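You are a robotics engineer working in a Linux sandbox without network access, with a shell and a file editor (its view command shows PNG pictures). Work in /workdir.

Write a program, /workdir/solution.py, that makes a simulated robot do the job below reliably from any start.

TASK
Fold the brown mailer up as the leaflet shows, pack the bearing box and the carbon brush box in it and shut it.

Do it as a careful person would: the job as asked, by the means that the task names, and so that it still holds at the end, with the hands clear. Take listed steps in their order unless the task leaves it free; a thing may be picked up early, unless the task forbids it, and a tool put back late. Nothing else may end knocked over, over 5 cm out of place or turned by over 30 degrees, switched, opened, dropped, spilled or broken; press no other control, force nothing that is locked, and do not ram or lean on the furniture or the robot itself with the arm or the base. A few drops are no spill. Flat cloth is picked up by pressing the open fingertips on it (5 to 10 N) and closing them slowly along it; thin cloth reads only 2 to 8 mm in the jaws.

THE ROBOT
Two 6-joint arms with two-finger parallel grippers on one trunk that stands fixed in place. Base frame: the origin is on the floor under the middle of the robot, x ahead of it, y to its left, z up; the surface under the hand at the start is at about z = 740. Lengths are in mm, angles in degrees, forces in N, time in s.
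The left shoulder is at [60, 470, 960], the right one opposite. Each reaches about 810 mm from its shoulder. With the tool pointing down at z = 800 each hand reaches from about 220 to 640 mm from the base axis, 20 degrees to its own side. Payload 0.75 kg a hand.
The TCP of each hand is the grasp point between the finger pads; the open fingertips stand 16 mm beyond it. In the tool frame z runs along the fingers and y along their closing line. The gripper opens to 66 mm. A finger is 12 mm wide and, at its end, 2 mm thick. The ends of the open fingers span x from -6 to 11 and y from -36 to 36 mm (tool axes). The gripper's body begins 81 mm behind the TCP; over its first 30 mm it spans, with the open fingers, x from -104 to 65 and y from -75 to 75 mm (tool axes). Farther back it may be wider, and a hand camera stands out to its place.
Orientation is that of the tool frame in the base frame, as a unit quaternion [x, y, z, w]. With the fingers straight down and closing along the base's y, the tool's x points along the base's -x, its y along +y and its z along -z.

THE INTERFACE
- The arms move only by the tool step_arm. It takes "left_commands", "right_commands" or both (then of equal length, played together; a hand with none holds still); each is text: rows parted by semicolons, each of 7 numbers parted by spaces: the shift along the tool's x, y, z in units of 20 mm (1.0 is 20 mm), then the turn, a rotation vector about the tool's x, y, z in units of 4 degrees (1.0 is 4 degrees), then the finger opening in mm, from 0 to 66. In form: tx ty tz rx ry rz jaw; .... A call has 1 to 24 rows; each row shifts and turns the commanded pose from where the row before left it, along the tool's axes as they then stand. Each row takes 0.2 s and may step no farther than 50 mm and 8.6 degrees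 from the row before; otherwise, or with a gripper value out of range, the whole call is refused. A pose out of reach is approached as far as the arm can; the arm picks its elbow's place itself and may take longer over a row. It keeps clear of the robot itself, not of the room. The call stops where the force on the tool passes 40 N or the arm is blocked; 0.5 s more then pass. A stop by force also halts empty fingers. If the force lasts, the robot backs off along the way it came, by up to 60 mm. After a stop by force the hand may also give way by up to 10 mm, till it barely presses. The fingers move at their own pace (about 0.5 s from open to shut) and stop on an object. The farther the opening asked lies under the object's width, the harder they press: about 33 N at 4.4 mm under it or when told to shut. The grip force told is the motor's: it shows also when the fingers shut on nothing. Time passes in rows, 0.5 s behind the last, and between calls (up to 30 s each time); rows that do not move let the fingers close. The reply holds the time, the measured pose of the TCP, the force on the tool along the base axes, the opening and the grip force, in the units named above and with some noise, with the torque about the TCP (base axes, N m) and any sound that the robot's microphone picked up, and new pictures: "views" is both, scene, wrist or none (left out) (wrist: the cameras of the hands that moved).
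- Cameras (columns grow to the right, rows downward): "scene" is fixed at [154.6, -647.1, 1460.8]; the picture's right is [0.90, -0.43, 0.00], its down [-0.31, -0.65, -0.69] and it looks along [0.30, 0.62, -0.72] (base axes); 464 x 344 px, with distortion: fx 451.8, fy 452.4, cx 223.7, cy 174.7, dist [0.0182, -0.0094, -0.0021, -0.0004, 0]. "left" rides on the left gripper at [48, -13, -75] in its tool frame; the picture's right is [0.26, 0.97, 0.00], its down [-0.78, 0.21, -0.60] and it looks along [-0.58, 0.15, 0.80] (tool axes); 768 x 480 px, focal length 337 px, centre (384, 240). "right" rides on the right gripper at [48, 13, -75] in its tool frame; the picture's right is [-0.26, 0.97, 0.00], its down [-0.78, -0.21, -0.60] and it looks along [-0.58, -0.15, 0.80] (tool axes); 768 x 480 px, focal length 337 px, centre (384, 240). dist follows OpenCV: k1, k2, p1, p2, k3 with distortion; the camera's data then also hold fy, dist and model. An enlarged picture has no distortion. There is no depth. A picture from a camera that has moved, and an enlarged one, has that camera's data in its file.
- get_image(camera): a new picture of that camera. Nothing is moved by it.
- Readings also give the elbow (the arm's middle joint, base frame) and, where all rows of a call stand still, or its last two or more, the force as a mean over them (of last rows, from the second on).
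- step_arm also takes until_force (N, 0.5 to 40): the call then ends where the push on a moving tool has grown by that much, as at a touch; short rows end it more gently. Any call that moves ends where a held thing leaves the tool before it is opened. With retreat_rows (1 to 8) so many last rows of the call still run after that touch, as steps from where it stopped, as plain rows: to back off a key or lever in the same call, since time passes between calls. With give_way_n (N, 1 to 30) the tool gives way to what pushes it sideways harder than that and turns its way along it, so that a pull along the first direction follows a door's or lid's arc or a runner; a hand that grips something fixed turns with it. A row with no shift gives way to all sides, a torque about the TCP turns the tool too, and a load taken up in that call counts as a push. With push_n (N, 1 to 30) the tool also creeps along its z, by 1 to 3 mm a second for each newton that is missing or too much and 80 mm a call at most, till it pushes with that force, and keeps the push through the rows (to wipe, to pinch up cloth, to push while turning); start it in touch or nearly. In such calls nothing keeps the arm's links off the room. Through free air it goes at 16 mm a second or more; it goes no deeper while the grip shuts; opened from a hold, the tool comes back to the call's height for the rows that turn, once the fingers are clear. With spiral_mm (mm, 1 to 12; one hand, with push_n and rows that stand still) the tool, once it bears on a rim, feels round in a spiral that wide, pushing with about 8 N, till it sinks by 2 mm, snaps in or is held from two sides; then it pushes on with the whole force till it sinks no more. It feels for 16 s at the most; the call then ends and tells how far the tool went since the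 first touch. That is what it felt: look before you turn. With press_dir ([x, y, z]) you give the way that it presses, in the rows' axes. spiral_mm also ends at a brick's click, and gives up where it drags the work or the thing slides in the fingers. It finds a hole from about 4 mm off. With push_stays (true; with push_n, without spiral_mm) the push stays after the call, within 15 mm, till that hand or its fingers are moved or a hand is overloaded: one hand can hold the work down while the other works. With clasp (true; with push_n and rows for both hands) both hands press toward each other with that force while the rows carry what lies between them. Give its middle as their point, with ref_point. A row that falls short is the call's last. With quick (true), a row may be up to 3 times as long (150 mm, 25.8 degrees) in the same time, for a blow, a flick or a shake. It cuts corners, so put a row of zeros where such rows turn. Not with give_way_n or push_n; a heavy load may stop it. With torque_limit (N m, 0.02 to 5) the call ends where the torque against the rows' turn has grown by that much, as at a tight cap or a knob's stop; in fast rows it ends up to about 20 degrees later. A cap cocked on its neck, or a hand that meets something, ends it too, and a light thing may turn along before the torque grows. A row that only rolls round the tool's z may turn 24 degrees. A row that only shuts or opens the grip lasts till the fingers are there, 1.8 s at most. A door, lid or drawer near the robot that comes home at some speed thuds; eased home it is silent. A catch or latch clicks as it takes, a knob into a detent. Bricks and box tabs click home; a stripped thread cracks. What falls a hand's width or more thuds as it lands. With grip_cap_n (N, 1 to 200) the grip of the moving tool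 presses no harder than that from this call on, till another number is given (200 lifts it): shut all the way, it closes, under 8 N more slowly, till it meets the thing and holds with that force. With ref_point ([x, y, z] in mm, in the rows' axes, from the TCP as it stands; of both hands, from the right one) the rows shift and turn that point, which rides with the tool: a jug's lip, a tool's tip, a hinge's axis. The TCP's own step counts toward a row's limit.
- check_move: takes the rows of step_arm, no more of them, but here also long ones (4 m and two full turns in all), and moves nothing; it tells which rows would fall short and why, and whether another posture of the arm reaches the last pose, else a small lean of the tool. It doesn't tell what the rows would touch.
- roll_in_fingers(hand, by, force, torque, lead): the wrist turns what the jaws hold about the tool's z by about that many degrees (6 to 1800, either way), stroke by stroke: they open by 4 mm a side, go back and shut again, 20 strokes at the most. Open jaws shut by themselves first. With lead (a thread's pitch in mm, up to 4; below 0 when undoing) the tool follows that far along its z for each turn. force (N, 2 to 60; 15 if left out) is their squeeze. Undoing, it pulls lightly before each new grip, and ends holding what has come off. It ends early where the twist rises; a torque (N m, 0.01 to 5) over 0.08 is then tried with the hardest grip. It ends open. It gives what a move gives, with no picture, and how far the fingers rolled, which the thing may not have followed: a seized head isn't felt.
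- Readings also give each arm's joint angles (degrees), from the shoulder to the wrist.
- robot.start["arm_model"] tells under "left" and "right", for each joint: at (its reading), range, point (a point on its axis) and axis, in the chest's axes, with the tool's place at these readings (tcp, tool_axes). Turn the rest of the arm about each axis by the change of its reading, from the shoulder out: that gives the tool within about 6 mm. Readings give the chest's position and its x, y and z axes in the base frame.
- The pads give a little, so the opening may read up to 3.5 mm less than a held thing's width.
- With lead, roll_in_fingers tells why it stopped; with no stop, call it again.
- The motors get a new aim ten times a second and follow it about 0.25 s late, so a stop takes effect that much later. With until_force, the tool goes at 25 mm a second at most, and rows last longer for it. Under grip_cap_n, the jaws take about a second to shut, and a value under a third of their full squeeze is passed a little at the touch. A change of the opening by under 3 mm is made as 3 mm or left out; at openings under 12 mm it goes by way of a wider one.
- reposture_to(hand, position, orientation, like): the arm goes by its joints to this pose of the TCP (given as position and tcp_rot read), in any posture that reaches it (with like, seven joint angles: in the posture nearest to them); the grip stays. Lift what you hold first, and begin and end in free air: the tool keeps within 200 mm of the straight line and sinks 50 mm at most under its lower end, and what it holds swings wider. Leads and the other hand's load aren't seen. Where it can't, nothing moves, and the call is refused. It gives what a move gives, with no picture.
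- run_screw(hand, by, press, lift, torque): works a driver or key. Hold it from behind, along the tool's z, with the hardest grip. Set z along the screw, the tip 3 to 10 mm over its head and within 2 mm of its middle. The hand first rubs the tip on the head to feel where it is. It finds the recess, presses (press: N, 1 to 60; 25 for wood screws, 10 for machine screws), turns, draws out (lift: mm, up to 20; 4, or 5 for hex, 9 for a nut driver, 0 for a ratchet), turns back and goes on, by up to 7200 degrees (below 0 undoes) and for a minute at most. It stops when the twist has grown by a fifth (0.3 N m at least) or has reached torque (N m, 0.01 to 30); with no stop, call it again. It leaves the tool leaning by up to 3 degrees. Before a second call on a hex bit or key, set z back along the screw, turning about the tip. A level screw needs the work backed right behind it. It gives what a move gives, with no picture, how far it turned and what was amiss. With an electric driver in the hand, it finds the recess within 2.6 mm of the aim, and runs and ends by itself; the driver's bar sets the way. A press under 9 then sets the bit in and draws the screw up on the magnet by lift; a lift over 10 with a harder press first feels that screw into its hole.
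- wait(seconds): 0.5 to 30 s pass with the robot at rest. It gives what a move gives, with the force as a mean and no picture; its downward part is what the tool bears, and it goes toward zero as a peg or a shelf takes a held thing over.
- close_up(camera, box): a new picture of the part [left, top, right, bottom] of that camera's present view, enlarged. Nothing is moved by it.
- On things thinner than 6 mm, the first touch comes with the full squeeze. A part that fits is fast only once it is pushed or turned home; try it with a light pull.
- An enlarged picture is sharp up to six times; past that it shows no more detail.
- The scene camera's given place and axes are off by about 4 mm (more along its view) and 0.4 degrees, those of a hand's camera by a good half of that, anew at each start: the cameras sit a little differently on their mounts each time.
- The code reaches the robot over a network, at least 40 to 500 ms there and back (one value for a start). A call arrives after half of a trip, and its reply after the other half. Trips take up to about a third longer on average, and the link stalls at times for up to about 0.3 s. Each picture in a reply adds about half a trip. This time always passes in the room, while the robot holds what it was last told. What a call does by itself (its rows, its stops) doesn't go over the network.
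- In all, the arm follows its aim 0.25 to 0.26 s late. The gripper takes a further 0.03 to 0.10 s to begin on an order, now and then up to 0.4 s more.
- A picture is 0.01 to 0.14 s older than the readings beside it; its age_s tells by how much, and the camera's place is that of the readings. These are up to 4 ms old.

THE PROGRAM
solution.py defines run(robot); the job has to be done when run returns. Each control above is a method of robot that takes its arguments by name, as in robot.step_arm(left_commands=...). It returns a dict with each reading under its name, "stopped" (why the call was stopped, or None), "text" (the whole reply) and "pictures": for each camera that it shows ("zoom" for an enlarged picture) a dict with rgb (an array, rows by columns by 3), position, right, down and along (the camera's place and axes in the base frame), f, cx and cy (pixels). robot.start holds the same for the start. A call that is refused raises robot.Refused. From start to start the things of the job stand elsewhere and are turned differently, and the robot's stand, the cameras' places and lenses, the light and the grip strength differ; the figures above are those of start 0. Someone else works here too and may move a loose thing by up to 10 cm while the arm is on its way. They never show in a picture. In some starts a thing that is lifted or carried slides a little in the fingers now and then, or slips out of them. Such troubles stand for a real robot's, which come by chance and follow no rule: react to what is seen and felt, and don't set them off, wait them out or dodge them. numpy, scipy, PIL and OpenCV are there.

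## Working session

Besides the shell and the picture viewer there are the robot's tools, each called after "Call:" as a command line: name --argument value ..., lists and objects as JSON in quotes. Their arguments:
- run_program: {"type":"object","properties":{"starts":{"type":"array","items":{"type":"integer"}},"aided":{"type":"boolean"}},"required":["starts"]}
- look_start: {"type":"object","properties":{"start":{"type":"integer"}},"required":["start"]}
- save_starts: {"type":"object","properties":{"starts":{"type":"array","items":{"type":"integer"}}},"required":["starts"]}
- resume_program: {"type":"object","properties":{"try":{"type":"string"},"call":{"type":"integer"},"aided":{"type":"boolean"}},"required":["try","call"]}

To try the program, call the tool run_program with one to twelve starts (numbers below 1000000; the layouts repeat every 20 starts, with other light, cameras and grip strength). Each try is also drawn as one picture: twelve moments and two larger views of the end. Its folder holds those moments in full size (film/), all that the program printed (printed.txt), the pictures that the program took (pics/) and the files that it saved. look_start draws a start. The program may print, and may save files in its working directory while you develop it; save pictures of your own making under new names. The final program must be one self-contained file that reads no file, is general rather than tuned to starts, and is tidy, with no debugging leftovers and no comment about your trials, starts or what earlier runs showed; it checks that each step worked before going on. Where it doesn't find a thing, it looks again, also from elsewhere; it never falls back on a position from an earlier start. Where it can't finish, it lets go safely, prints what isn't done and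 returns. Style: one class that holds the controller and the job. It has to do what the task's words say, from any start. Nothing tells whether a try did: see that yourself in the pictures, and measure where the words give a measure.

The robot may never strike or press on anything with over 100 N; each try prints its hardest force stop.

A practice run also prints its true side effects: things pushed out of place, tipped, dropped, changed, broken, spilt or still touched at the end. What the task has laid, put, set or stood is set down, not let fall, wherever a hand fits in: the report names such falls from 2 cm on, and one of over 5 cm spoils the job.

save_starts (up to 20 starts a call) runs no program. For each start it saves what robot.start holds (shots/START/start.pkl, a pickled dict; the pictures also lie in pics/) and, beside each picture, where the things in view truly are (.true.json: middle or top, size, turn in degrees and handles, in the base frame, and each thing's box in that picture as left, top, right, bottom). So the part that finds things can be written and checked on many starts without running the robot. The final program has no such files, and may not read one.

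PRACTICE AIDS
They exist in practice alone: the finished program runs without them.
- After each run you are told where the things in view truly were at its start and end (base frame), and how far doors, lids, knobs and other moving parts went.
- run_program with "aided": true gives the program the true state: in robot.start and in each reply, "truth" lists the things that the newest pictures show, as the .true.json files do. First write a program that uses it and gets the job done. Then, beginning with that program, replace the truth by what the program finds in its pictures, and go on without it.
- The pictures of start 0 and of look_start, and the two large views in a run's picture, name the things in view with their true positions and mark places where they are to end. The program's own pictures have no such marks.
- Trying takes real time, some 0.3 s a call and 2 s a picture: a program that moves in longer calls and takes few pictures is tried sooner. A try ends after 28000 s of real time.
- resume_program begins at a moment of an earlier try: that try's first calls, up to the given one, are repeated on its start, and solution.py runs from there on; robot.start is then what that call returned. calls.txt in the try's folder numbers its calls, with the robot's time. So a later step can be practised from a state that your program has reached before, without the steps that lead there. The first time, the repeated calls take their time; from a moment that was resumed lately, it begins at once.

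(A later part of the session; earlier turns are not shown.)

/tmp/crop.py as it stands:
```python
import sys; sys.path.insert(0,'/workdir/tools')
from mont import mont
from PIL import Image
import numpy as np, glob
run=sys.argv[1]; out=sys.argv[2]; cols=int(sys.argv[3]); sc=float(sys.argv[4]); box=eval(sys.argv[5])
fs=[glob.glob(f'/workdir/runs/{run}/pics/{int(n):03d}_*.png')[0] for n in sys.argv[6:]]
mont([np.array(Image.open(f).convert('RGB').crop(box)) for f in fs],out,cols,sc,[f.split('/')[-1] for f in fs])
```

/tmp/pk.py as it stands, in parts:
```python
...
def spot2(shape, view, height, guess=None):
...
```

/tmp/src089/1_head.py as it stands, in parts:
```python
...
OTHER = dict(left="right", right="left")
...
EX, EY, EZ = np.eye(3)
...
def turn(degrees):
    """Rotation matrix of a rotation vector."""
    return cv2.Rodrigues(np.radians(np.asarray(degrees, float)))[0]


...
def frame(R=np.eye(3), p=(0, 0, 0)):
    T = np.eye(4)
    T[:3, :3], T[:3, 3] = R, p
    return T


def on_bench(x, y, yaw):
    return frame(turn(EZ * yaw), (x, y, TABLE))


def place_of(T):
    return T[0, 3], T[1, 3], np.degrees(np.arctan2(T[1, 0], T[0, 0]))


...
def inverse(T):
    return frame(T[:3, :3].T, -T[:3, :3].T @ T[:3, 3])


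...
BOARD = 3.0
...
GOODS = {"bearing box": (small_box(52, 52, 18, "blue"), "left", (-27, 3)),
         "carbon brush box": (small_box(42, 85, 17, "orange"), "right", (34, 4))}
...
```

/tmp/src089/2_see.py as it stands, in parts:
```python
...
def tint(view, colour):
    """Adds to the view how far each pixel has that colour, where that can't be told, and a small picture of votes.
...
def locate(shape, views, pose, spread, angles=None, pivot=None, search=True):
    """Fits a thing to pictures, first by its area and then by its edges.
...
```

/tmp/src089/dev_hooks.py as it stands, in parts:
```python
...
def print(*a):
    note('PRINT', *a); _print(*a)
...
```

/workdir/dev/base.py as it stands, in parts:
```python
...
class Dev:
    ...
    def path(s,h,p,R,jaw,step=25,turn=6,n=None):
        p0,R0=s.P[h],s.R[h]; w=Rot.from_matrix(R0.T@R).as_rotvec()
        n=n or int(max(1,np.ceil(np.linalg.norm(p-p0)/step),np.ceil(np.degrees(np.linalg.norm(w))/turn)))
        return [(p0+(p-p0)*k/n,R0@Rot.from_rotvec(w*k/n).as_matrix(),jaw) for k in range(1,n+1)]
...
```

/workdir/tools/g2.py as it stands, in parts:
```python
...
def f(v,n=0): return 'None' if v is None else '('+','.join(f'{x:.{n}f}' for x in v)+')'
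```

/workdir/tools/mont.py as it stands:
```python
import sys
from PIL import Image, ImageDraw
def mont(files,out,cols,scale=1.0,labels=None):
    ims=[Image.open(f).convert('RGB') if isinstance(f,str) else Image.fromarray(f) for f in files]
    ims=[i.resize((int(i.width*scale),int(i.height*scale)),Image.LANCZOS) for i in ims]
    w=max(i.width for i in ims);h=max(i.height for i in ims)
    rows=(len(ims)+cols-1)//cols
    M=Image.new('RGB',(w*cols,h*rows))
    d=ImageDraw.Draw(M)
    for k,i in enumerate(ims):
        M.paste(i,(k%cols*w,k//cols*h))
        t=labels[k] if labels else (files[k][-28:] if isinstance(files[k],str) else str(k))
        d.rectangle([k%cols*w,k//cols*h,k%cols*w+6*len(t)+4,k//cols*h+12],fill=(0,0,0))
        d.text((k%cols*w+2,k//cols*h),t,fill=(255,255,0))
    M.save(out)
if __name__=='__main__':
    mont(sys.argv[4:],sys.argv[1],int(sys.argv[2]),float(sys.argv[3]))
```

```bash
cd /workdir; cat > /tmp/pk2.py <<'EOF'
exec(open('/tmp/pk.py').read().split("if __name__")[0])
import re
def load(p):
    m=pickle.load(open(p,'rb')); v=dict(m['view'],rgb=cv2.imread(p[:-4]+'.jpg')[:,:,::-1].astype(np.float32)); 
    return m,{k:x for k,x in v.items() if k not in('brown','blue','orange')}
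data=[]
for d in sorted(glob.glob('/workdir/runs/08[4-8]_*')):
    try: t=open(d+'/dev.txt').read()
    except: continue
    for m in re.finditer(r'look (\d+) [^\n]*\n   packed\? (bearing box|carbon brush box) (True|False) truly \(([-\d.]+),([-\d.]+),([-\d.]+)\)',t):
        n=int(m[1]); xy=np.array([float(m[4]),float(m[5])])
        if np.abs(xy).max()>60: continue
        ps=[p for p in sorted(glob.glob(d+'/my/*.pkl')) if n-3<=int(p.split('/')[-1][:4])<=n]
        nxt=[p for p in sorted(glob.glob(d+'/state/*.pkl'),key=lambda p:int(p.split('/')[-1][:-4])) if int(p.split('/')[-1][:-4])>=n]
        if len(ps)!=2 or not nxt: continue
        st=pickle.load(open(nxt[0],'rb'))
        data.append((d.split('/')[-1],m[2],xy,float(m[6]),st['box'],{p.split('_')[-1][:-4]:load(p)[1] for p in ps}))
pickle.dump(data,open('/tmp/pkdata.pkl','wb')); print(len(data))
EOF
python3 /tmp/pk2.py
cat > /tmp/pk3.py <<'EOF'
exec(open('/tmp/pk.py').read().split("if __name__")[0])
data=pickle.load(open('/tmp/pkdata.pkl','rb'))
rng=np.random.default_rng(0)
res={}
for run,name,xy,yaw,box,V in data:
    shape,own,b=GOODS[name]
    for tag,off in (('0',(0,0,0)),('r',rng.uniform(-1,1,3)*(12,12,10))):
        g=box@frame(turn(EZ*off[2]),(b[0]+off[0],b[1]+off[1],BOARD))
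        out={'A':spot2(shape,V[OTHER[own]],BOARD,g)[::2]}
        for k,vs in (('other',[V[OTHER[own]]]),('both',list(V.values()))):
            r=locate(shape,vs,g,[8,8,0,0,0,8]); out[k]=r[0],r[2]
        for k,(pose,share) in out.items():
            p=np.array(place_of(inverse(box)@pose)); e=np.r_[p[:2]-xy,(p[2]-yaw+45)%90-45,share]
            res.setdefault((name[:6],tag,k),[]).append(e)
for k,E in sorted(res.items()):
    E=np.array(E); print(k,len(E),'mean',f(E.mean(0),2),'sd',f(E.std(0),1),'max',f(np.abs(E).max(0),1),'minshare %.2f'%E[:,3].min())
EOF
time python3 /tmp/pk3.py
```

```text
67
('bearin', '0', 'A') 33 mean (-2.26,0.91,1.86,0.95) sd (0.7,0.8,0.9,0.0) max (3.5,2.4,3.7,1.0) minshare 0.83
('bearin', '0', 'both') 33 mean (-1.34,1.15,1.11,0.66) sd (1.6,0.8,1.3,0.1) max (3.6,2.9,5.1,0.8) minshare 0.53
('bearin', '0', 'other') 33 mean (-2.48,0.94,1.85,0.96) sd (0.7,0.8,0.9,0.0) max (3.7,2.4,3.9,1.0) minshare 0.83
('bearin', 'r', 'A') 33 mean (-2.26,0.91,1.86,0.95) sd (0.7,0.8,0.9,0.0) max (3.5,2.4,3.7,1.0) minshare 0.83
('bearin', 'r', 'both') 33 mean (-1.33,1.15,1.09,0.67) sd (1.5,0.8,1.3,0.1) max (3.5,2.9,4.2,0.8) minshare 0.53
('bearin', 'r', 'other') 33 mean (-2.47,0.94,1.83,0.96) sd (0.7,0.8,1.0,0.0) max (3.9,2.4,3.7,1.0) minshare 0.83
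('carbon', '0', 'A') 34 mean (-0.72,0.45,-1.77,0.63) sd (2.7,1.6,3.2,0.1) max (6.7,3.9,9.5,0.9) minshare 0.39
('carbon', '0', 'both') 34 mean (-1.82,-0.00,-0.81,0.58) sd (1.5,1.3,2.2,0.1) max (4.4,3.3,8.0,0.7) minshare 0.42
('carbon', '0', 'other') 34 mean (1.51,0.39,0.17,0.68) sd (1.4,1.8,0.9,0.1) max (4.5,3.9,3.9,0.9) minshare 0.52
('carbon', 'r', 'A') 34 mean (-0.72,0.45,-1.77,0.63) sd (2.7,1.6,3.2,0.1) max (6.7,3.9,9.5,0.9) minshare 0.39
('carbon', 'r', 'both') 34 mean (-1.86,0.03,-0.90,0.58) sd (1.6,1.3,1.9,0.1) max (4.4,3.3,7.9,0.7) minshare 0.40
('carbon', 'r', 'other') 34 mean (0.49,0.64,1.07,0.65) sd (6.5,1.8,5.8,0.1) max (36.4,4.4,34.1,0.9) minshare 0.19
real	0m25.635s
user	0m23.917s
sys	0m1.606s
```

```bash
cd /workdir; sed -n 14,50p src/1_head.py; cat tools/moved.py | head -20
```

```text
HANDS = ("left", "right")
OTHER = dict(left="right", right="left")
SIDE = dict(left=-1, right=1)
EX, EY, EZ = np.eye(3)
NO_FORCE = np.zeros(3)
TABLE = 740.0
# The edge of the robot's own stand (x and z).
STAND = 178.0, 833.0


class Failed(Exception):
    """Something did not go as meant."""


# -------------------------------------------------------------------- geometry

def vec(*values):
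    return np.array(values, float)


def unit(v):
    return np.asarray(v, float) / np.linalg.norm(v)


def cos_sin(degrees):
    return np.cos(np.radians(degrees)), np.sin(np.radians(degrees))


def wrap(degrees):
    return (degrees + 180) % 360 - 180


def angle_from(a, b, axis):
    return np.degrees(np.arctan2(np.cross(a, b) @ axis, a @ b))


"""moved.py RUN [mm] : ops after which the mailer had moved"""
import sys,glob,re
for d in sorted(glob.glob(f'/workdir/runs/{sys.argv[1]}_start*')):
    last=None; op=None; out=[]
    for l in open(d+'/dev.txt'):
        m=re.match(r'\[(\d+)\] (.*) try(\d)',l)
        if m: op=m[1]+':'+' '.join(m[2].split()[:2])+m[3]
        m=re.match(r'\s+look \d+ t\d+ \((-?\d+),(-?\d+),(-?\d+)\)',l)
        if m:
            p=[int(x) for x in m.groups()]
            if last and not re.search('drag|shift|calib|start_',op):
                g=[a-b for a,b in zip(p,last)]
                if max(abs(g[0]),abs(g[1]),2*abs(g[2]))>=float(sys.argv[2]): out.append(f'{op}{tuple(g)}'.replace(' ','_',1).replace(' ',''))
            last=p
    print(d[-2:],*out)
```

```bash
cd /workdir; sed -n 127,195p src/1_head.py; grep -l "no longer\|isn't in the\|slipped\|has been moved" runs/08[4-9]_*/dev.txt | while read f; do echo "== $f"; grep -n "no longer\|isn't in the\|slipped\|has been moved" -B2 -A4 $f | grep -v "look\|errors" | cut -c1-110 | head -8; done 2>/dev/null | head -110
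```

```text
def heading(azimuth, tilt):
    """Direction that leans by tilt from straight down toward azimuth."""
    (c, s), (down, out) = cos_sin(azimuth), cos_sin(tilt)
    return vec(out * c, out * s, -down)


def lean(azimuth, tilt):
    """Way of the fingers when the wrist lies toward azimuth from their tips, tilt from straight above."""
    return heading(azimuth + 180, tilt)


def aim(z, x):
    """Axes with z as given and x as near as can be to the one given."""
    y = unit(np.cross(z, x))
    return np.stack([np.cross(y, unit(z)), y, unit(z)], 1)


def above(waypoint, up, back=0):
    """The waypoint raised, and drawn back along the fingers, without its push."""
    return frame(p=up * EZ) @ waypoint[0] @ frame(p=-back * EZ), waypoint[1], NO_FORCE


def looking(hand, eye, target, up):
    """Waypoint from which the hand's camera, at eye and on top, sees the target between the open fingertips."""
    mount = MOUNT[hand][:3, 3]
    R = aim(np.subtract(target, eye), up) @ aim(TIP - mount, EX).T
    return frame(R, eye - R @ mount), 66, NO_FORCE


def keys_from(keys, start):
    """The rows from where their first number passes start, led by a row for that place."""
    first = [np.interp(start, [key[0] for key in keys], column) for column in zip(*keys)]
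    return [(start, *first[1:])] + [key for key in keys if key[0] > start + 3]


# -------------------------------------------------------------------- the gripper and the arms

JOINTS = [0, 1, 3, 4, 5, 6]
TIP = vec(5, 0, 16)
WRIST = vec(0, 0, -184)
# The gripper as blocks in the tool's frame (x, y and z from and to): fingers, rail, two cameras and wrist.
BLOCKS = np.array([(-8, 16, -40, 40, -10, 16), (-27, 29, -60, 60, -72, -10), (-30, 30, -75, 75, -103, -72),
                   (38, 65, -28, 28, -98, -68), (-118, -30, -21, 21, -140, -90), (-35, 35, -38, 38, -215, -103)], float)
SHELL = np.array([(x, y, z) for b in BLOCKS
                  for x in np.linspace(*b[:2], 3) for y in np.linspace(*b[2:4], 4) for z in np.linspace(*b[4:], 3)])
BODY = SHELL[72:180]
MOUNT = {hand: frame(aim([-0.5777, -0.1548 * s, 0.8014], [-0.2588 * s, 0.9659, 0]), [47.6, 12.8 * s, -74.5])
         for hand, s in SIDE.items()}
# Spread of an arm's errors: joint zeros, foot, camera mount, length of upper arm and forearm.
ARM_SPREAD = np.r_[1.5, 1.0, 1.0, 3, 3, 3, 4, 4, 4, 0.5, 0.5, 0.5, 3, 3, 3, 0.25, 0.25, 0.25, 1.5, 1.5]
# How far each joint sags and how far its friction holds it back: unloaded, and for each N m of load.
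SAG = np.array([[0, 0.135, 0, 0, 0, -0.1], [0, 0.136, 0.074, 0.54, 0.26, 3.7]])
FRICTION = np.array([[0.19, 0.546, 0.46, 0.2, 0.23, 0.23], [0, 0.066, 0, 0, 0.08, 0]])
# Stiffness of the joints, N m a degree.
STIFFNESS = np.radians([130.0, 265.0, 250.0, 60.0, 115.0, 30.0])
# The force reading, friction included, that a push is kept under.
MOST_READING = 36.0
# From where the right camera views the blank to calibrate its arm: the eye, the spot that it sees from the blank's
# middle, and the azimuth of the picture's top.
VANTAGES = [((450, -300, 290), (-30, -90), 135), ((230, -270, 170), (-30, 0), 165), ((340, -40, 170), (90, -30), -165),
            ((260, -50, 190), (90, -90), -60), ((270, -210, 170), (90, -90), -30), ((280, 70, 290), (90, -30), 30),
            ((400, 10, 160), (-30, 0), 30), ((450, -260, 150), (-30, 0), -75)]


# -------------------------------------------------------------------- the things

BOARD = 3.0
# The right half of the blank: for each panel the one it hangs on, a point of its crease, the way it lies from there,
# and its outline.
== runs/084_start30/dev.txt
87-[996] shift try1
88:PRINT Trouble: the mailer has been moved
90-[1009] shift try1
91:PRINT Trouble: the mailer has been moved
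93-[1022] shift try1
94:PRINT Trouble: the mailer has been moved
96-[1035] shift try1
97:PRINT Trouble: the mailer has been moved
== runs/084_start38/dev.txt
87-   carbon brush box (510,-260,90) off (2.7,2.5,0.7) age 0
88-[1020] <lambda> try0
89:PRINT Trouble: the mailer has been moved
91-   packed? carbon brush box False truly (272.4,112.3,85.4)
92-   carbon brush box (510,-260,-90) off (2.2,2.5,0.4) age 0
93-[1046] <lambda> try1
== runs/085_start41/dev.txt
69-   bearing box (418,389,-1) off (-0.0,1.0,-0.9) age 0
70-[834] <lambda> try0
71:PRINT Trouble: the bearing box isn't in the fingers
73-   packed? bearing box False truly (-322.8,18.6,-2.3)
74-[851] <lambda> try1
75-   bearing box (393,320,-1) off (-2.1,1.4,-0.2) age 0
== runs/085_start42/dev.txt
57-   bearing box (520,230,-0) off (-4.1,-0.7,-0.3) age 0
58-[717] <lambda> try0
59:PRINT Trouble: the bearing box is no longer where it was
61-   packed? bearing box False truly (-239.2,144.9,89.1)
62-[728] <lambda> try1
63-   bearing box (520,230,-1) off (-4.1,-1.1,-0.4) age 0
== runs/085_start46/dev.txt
56-   bearing box (508,271,-1) off (-1.8,-1.0,-0.9) age 0
57-[706] <lambda> try0
58:PRINT Trouble: the bearing box is no longer where it was
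60-   packed? bearing box False truly (-274.6,145.3,87.1)
61-[717] <lambda> try1
62-   bearing box (508,271,-2) off (-2.1,-1.1,-1.0) age 0
== runs/085_start49/dev.txt
55-[675] <lambda> try0
56-   685  stopped in row 5 (left hand): the held thing left the tool; the commanded pose is now the measured 
57:PRINT Trouble: the bearing box isn't in the fingers
59-   packed? bearing box False truly (-284.7,93.9,-89.2)
60-[693] <lambda> try1
61-   bearing box (468,271,2) off (0.9,0.9,0.2) age 0
--
78-[846] shift try1
== runs/086_start41/dev.txt
8-   bearing box (469,345,13) off (-0.3,0.9,-0.6) age 0
9-   103  stopped in row 6 (left hand): the held thing left the tool; the commanded pose is now the measured o
10:PRINT Trouble: the bearing box isn't in the fingers
12-[111] make_room bearing box try1
13-   bearing box (458,343,-3) off (-2.5,0.1,-0.3) age 0
== runs/086_start50/dev.txt
59-   carbon brush box (342,-418,38) off (-1.4,-1.7,-0.9) age 0
60-[683] <lambda> try0
61:PRINT Trouble: the carbon brush box isn't in the fingers
62-   695 thud 
64-   packed? carbon brush box False truly (242.4,-10.7,-40.8)
65-[699] <lambda> try1
== runs/087_start58/dev.txt
1-[998] wing left lw try0
2:PRINT Trouble: the mailer has been moved
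4-[1013] shift try1
6-[1031] wing left lw try1
--
13-[1068] shift try2
14:PRINT Trouble: the mailer has been moved
16-[1082] shift try2
== runs/088_start61/dev.txt
52-[651] <lambda> try0
53-   661  stopped in row 5 (left hand): the held thing left the tool; the commanded pose is now the measured 
54:PRINT Trouble: the bearing box isn't in the fingers
56-   packed? bearing box False truly (-388.3,52.9,-2.5)
57-[669] <lambda> try1
58-   bearing box (418,390,-0) off (0.1,0.6,-0.6) age 0
59:PRINT Trouble: the bearing box is no longer where it was
61-   packed? bearing box False truly (-388.6,52.7,-2.4)
== runs/088_start63/dev.txt
62-   carbon brush box (392,-558,90) off (62.5,-173.5,-28.3) age 0
63-[732] <lambda> try0
64:PRINT Trouble: the carbon brush box is no longer where it was
66-   packed? carbon brush box False truly (413.3,123.0,26.3)
67-[743] <lambda> try1
68-   carbon brush box (517,-420,28) off (0.2,2.0,0.2) age 0
== runs/088_start65/dev.txt
62-   carbon brush box (362,-303,90) off (-1.5,0.6,-0.0) age 0
63-[739] <lambda> try0
64:PRINT Trouble: the carbon brush box isn't in the fingers
66-   packed? carbon brush box False truly (273.5,16.3,87.3)
67-[754] <lambda> try1
68-   carbon brush box (409,-284,90) off (-1.6,-1.0,0.2) age 0
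== runs/088_start66/dev.txt
59-   bearing box (508,270,-1) off (-0.8,-1.4,-0.4) age 0
60-[715] <lambda> try0
61:PRINT Trouble: the bearing box is no longer where it was
63-   packed? bearing box False truly (-277.4,139.4,87.4)
64-[726] <lambda> try1
65-   bearing box (507,270,-1) off (-2.6,-1.2,-0.2) age 0
66:PRINT Trouble: the bearing box is no longer where it was
68-   packed? bearing box False truly (-277.9,139.0,87.5)
== runs/088_start69/dev.txt
69-[842] <lambda> try0
70-   850  stopped in row 6 (left hand): the held thing left the tool; the commanded pose is now the measured 
71:PRINT Trouble: the bearing box isn't in the fingers
73-   packed? bearing box False truly (-279.4,99.5,-92.9)
74-[858] <lambda> try1
75-   bearing box (472,269,-0) off (0.4,1.2,0.3) age 0
```

```bash
cd /workdir; ls runs/090_start108/pics | grep png | sort -n | tail -62 | tr '\n' ' '; echo; awk '$1>=860' runs/090_start108/calls.txt | awk '$4!="step_arm"{printf "%s:%d:%s ", $1,$2,substr($4,1,4)}' | sed 's/[0-9]*:[0-9]*:wait //g'
```

```text
527_left.png 558_left.png 560_right.png 566_right.png 584_left.png 586_right.png 591_left.png 630_left.png 632_right.png 638_right.png 676_left.png 678_right.png 684_left.png 719_left.png 721_right.png 727_left.png 762_left.png 764_right.png 770_right.png 781_left.png 783_right.png 790_right.png 830_left.png 832_right.png 837_left.png 847_left.png 849_right.png 852_left.png 864_right.png 873_left.png 875_right.png 878_right.png 890_left.png 897_left.png 899_right.png 905_right.png 933_left.png 935_right.png 941_right.png 977_left.png 979_right.png 985_left.png 1019_left.png 1021_right.png 1027_left.png 1040_left.png 1042_right.png 1048_left.png 1073_left.png 1075_right.png 1080_left.png 1091_left.png 1093_right.png 1099_left.png 1125_left.png 1127_right.png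 1133_left.png 1149_left.png 1151_right.png 1157_left.png 1180_left.png 1182_right.png 
860:1639:repo 862:1642:repo 863:1647:repo 866:1651:get_ 868:1653:get_ 869:1657:repo 870:1658:repo 874:1664:get_ 881:1678:repo 882:1680:repo 890:1700:repo 891:1702:repo 904:1732:repo 905:1736:repo 907:1741:repo 909:1743:get_ 911:1745:get_ 912:1749:repo 913:1751:repo 917:1757:get_ 922:1767:repo 930:1787:repo 931:1789:repo 944:1823:repo 945:1824:repo 946:1826:repo 947:1830:repo 950:1834:get_ 952:1836:get_ 953:1840:repo 954:1841:repo 958:1846:get_ 966:1866:repo 967:1869:repo 970:1873:get_ 972:1875:get_ 973:1879:repo 974:1881:repo 978:1887:get_ 985:1900:repo 998:1932:repo 999:1934:repo 1000:1937:repo 1003:1941:get_ 1005:1943:get_ 1006:1947:repo 1010:1952:get_ 1016:1969:repo 1017:1972:repo 1020:1975:get_ 1022:1977:get_ 1023:1982:repo 1024:1983:repo 1028:1990:get_ 1036:2003:repo 1049:2036:repo 1050:2038:repo 1051:2041:repo 1054:2045:get_ 1056:2048:get_ 1057:2051:repo 1058:2052:repo 1062:2058:get_ 1073:2081:repo 1074:2085:repo 1077:2088:get_ 1079:2090:get_ 1080:2094:repo 1081:2096:repo 1085:2102:get_ 1089:2111:repo 1102:2144:repo 1103:2146:repo 1104:2147:repo 1105:2151:repo 1108:2155:get_ 1110:2157:get_ 
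```

```bash
cd /workdir; python3 /tmp/crop.py 090_start108 view/a.png 4 1.0 "(200,0,560,370)" 977 979 1019 1021 1040 1042 1073 1075 1091 1093 1125 1127
```

```text
(no output)
```

View /workdir/view/a.png

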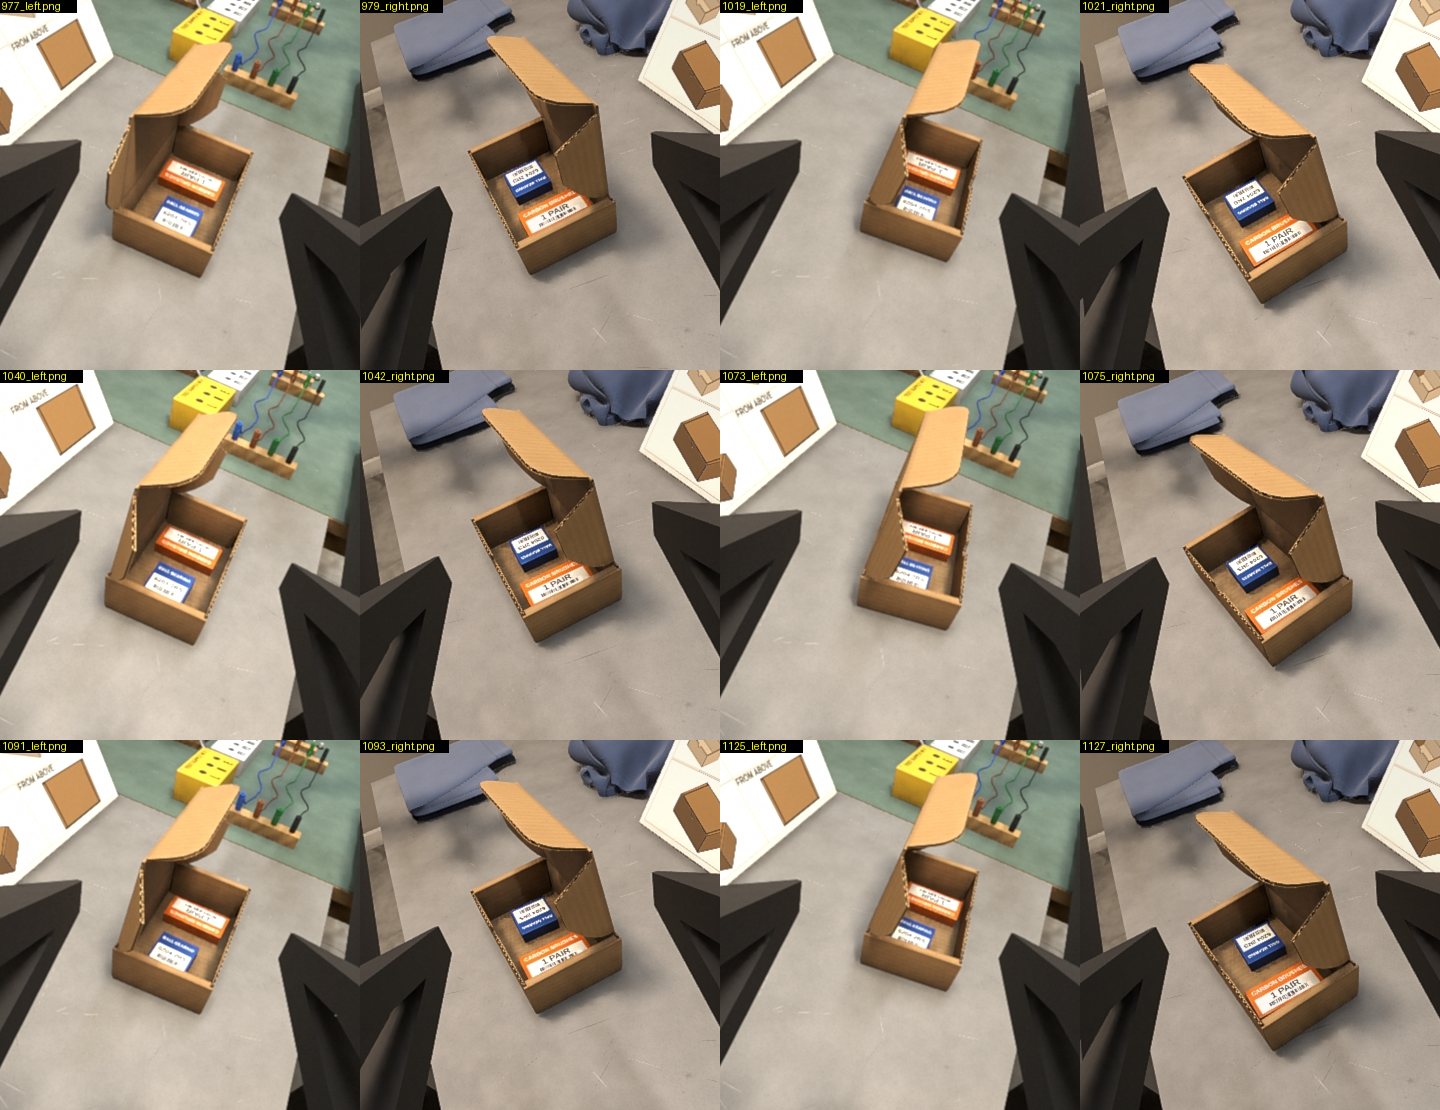

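```bash
cd /workdir; ls runs/090_start108/film; awk '$1>=917 && $1<=947' runs/090_start108/calls.txt | awk '{printf "%s:%.1f:%s ", $1,$2,substr($4,1,4)}'; echo;  awk '$1>=874 && $1<=907' runs/090_start108/calls.txt | awk '{printf "%s:%.1f:%s ", $1,$2,substr($4,1,4)}'; echo; sed -n 196,204p src/1_head.py; cat tools/wg.py; grep -h -A1 "\] wing\|\] tuck" runs/088_*/dev.txt | grep look | cut -c1-100
```

```text
00_0s.png
01_48s.png
02_126s.png
03_197s.png
04_308s.png
05_474s.png
06_725s.png
07_895s.png
08_1108s.png
09_1363s.png
10_1862s.png
11_2158s.png
917:1757.5:get_ 918:1759.0:step 919:1760.8:step 920:1762.6:step 921:1763.8:step 922:1767.1:repo 923:1768.9:step 924:1771.5:step 925:1773.5:step 926:1776.9:step 927:1779.5:step 928:1781.3:step 929:1784.0:step 930:1787.8:repo 931:1789.6:repo 932:1791.4:step 933:1793.8:step 934:1795.6:step 935:1798.0:step 936:1800.2:step 937:1802.0:step 938:1803.8:step 939:1808.8:wait 940:1811.0:step 941:1813.8:step 942:1816.4:step 943:1818.5:step 944:1823.5:repo 945:1824.9:repo 946:1826.7:repo 947:1830.4:repo 
874:1664.9:get_ 875:1666.3:step 876:1667.6:step 877:1668.8:step 878:1670.6:step 879:1672.4:step 880:1673.5:step 881:1678.7:repo 882:1680.1:repo 883:1682.0:step 884:1684.6:step 885:1686.5:step 886:1690.0:step 887:1692.6:step 888:1694.3:step 889:1696.9:step 890:1700.9:repo 891:1702.6:repo 892:1704.4:step 893:1706.8:step 894:1708.7:step 895:1710.5:step 896:1712.3:step 897:1714.1:step 898:1716.4:step 899:1721.5:wait 900:1723.7:step 901:1726.4:step 902:1728.8:step 903:1730.8:step 904:1732.5:repo 905:1736.0:repo 906:1737.9:step 907:1741.6:repo 
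HALF_BLANK = {
    "floor": (None, (0, 0), (0, 0), [(93.2, -56.5), (93.2, 56.5)]),
    "front": ("floor", (0, -56.5), (0, -1), [(2, -100.7), (7.6, -103.8), (10.8, -111.4), (90, -111.4), (90, -56.5)]),
    "back": ("floor", (0, 56.5), (0, 1), [(90, 56.5), (90, 111.7)]),
    "lid": ("back", (0, 111.7), (0, 1), [(82, 111.7), (82, 221.1)]),
    "tuck": ("lid", (0, 221.1), (0, 1), [(77.3, 221.1), (77.3, 247.5), (75.6, 256), (70.8, 263), (63.7, 267.8), (55.3, 269.8)]),
    "wing": ("lid", (82, 0), (1, 0), [(82, 114.3), (89, 115.3), (96, 118.5), (104, 125.5), (114, 137), (127.5, 160.5),
                                      (127.5, 198), (82, 214.5)]),
    "front ear": ("front", (90, 0), (1, 0), [(90, -109), (116.5, -107.5), (142, -93.5), (142, -63.5), (138, -59.6), (90, -59.6)]),
import sys,re; A=sys.argv[1:]; sys.argv=['x']
exec(open('/workdir/tools/lg.py').read().split("if __name__")[0])
for r in A:
  for d in sorted(glob.glob(f'/workdir/runs/{r}*')):
    L=load(d.split('/')[-1]); txt=open(d+'/dev.txt').read(); t=d[-2:]
    for m in re.finditer(r'\[(\d+)\] wing (\w+) (\w+) try(\d+)(.*?)look (\d+)([^\n]*)\n',txt,re.S):
        h=m[2]; E=[e for e in L if int(m[1])<e['n']<int(m[6]) and e['name']=='step_arm' and h+'_commands' in e['args']]
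        k=[i for i,e in enumerate(E) if 15<e['jaw'][h]<30][0]; B=inverse(E[0]['box'])
        er=lambda e:B[:3,:3]@apply(e['tool'][h]-e['aimed'][h],TIP)*(SIDE[h],1,1)
        t+=f" | {h[0]} "+' '.join(f(er(e)) for e in E[k:k+3])+' '+re.search(m[3]+r'\S+',m[7])[0]
    print(t)
  look 879 t1291 (379,-8,-88) off(-0.7,-0.7,-0.7) lt98/93 rt94/90 rw79/90
  look 922 t1366 (379,-8,-88) off(0.2,-0.5,-0.7) lt98/93 lw78/84 rt94/90 rw79/90
  look 813 t1424 (383,0,-87) off(0.9,-0.4,-0.5) lt94/90 rt94/90 rw91/90
  look 855 t1509 (383,1,-87) off(0.3,-0.0,-0.4) lt94/89 lw96/90 rt94/90
  look 840 t1300 (379,-8,-87) off(-0.1,-1.9,0.2) lt95/91 rw93/91
  look 883 t1377 (379,-9,-87) off(-0.4,-0.4,0.2) lt95/91 lw92/88
  look 850 t1385 (380,-12,-88) off(0.7,-0.9,-0.1) lt97/86 li87/93 rw93/90
  look 892 t1465 (381,-12,-88) off(0.4,-0.5,-0.0) lt97/86 li87/93 lw90/89
  look 858 t1289 (385,-10,-88) off(0.6,-0.8,-0.2) lt98/89 li86/90 rt96/90 rw94/90
  look 901 t1365 (385,-11,-88) off(0.8,-0.5,-0.3) lt98/89 li86/90 lw85/87 rt96/90 rw94/90
  look 866 t1283 (380,-11,-88) off(-0.1,-0.7,-0.5) lt101/93 rt97/90 rw99/87
  look 906 t1356 (381,-12,-88) off(-0.3,-0.5,-0.5) lt101/93 lw88/86 rt97/90 rw99/87
  look 1027 t1532 (387,-12,-87) off(0.1,-0.8,0.1) lt99/90 rw82/90
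  look 1070 t1608 (387,-13,-87) off(-0.8,-1.2,0.0) lt99/90 lw87/89 rw82/90
  look 833 t1377 (385,-3,-89) off(0.0,-2.0,-1.0) rw94/90
  look 876 t1460 (384,-4,-89) off(0.1,-1.5,-1.1) lw87/86 rw94/90
```

```bash
cd /workdir; cat > /tmp/pk4.py <<'EOF'
exec(open('/tmp/pk2.py').read().split("data=[]")[0])
sys.path.insert(0,'/workdir/tools'); from mont import mont
ims=[]
for d,n in (('085_start42',717),('085_start46',706),('088_start61',669),('088_start66',715),('088_start66',726)):
    for p in [p for p in sorted(glob.glob(f'/workdir/runs/{d}/my/*.pkl')) if n<int(p.split('/')[-1][:4])<n+9]:
        m,v=load(p); g=m['goods'].get('bearing box')
        if g is None or v['eye'][2,3]>1000: continue
        shape=GOODS['bearing box'][0]
        pose,match,share,p0=spot2(shape,v,0,g); r=locate(shape,[v],g,[8,8,0,0,0,8]); t=m['truth']['bearing box']; tp=m['W']@on_bench(*t['centre'][:2],t['yaw'])
        print(d,p[-14:],f(place_of(tp)),'guess',f(place_of(g)),'A',f(place_of(pose)),f'{match:.2f} {share:.2f}','B',f(place_of(r[0])),f'{r[2]:.2f}')
        T=tint(v,'blue'); ims+=[v['rgb'].astype(np.uint8)[40:400,200:600],(np.dstack([T['hue'],T['paint'],T['hidden']])*255).astype(np.uint8)[40:400,200:600]]
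mont(ims,'/workdir/view/a.png',4,0.8)
EOF
python3 /tmp/pk4.py
```

```text
085_start42 /0720_left.pkl (524,231,-0) guess (520,230,-0) A (521,225,0) 0.39 0.40 B (521,231,-0) 0.93
085_start46 /0709_left.pkl (510,272,-1) guess (508,271,-1) A (511,265,-1) 0.41 0.30 B (511,272,-1) 1.00
088_start66 /0718_left.pkl (509,271,-1) guess (508,270,-1) A (510,266,-0) 0.40 0.27 B (510,271,-0) 0.93
088_start66 /0732_left.pkl (509,271,-1) guess (507,270,-1) A (519,271,-1) 0.18 0.31 B (509,271,-1) 0.67
```

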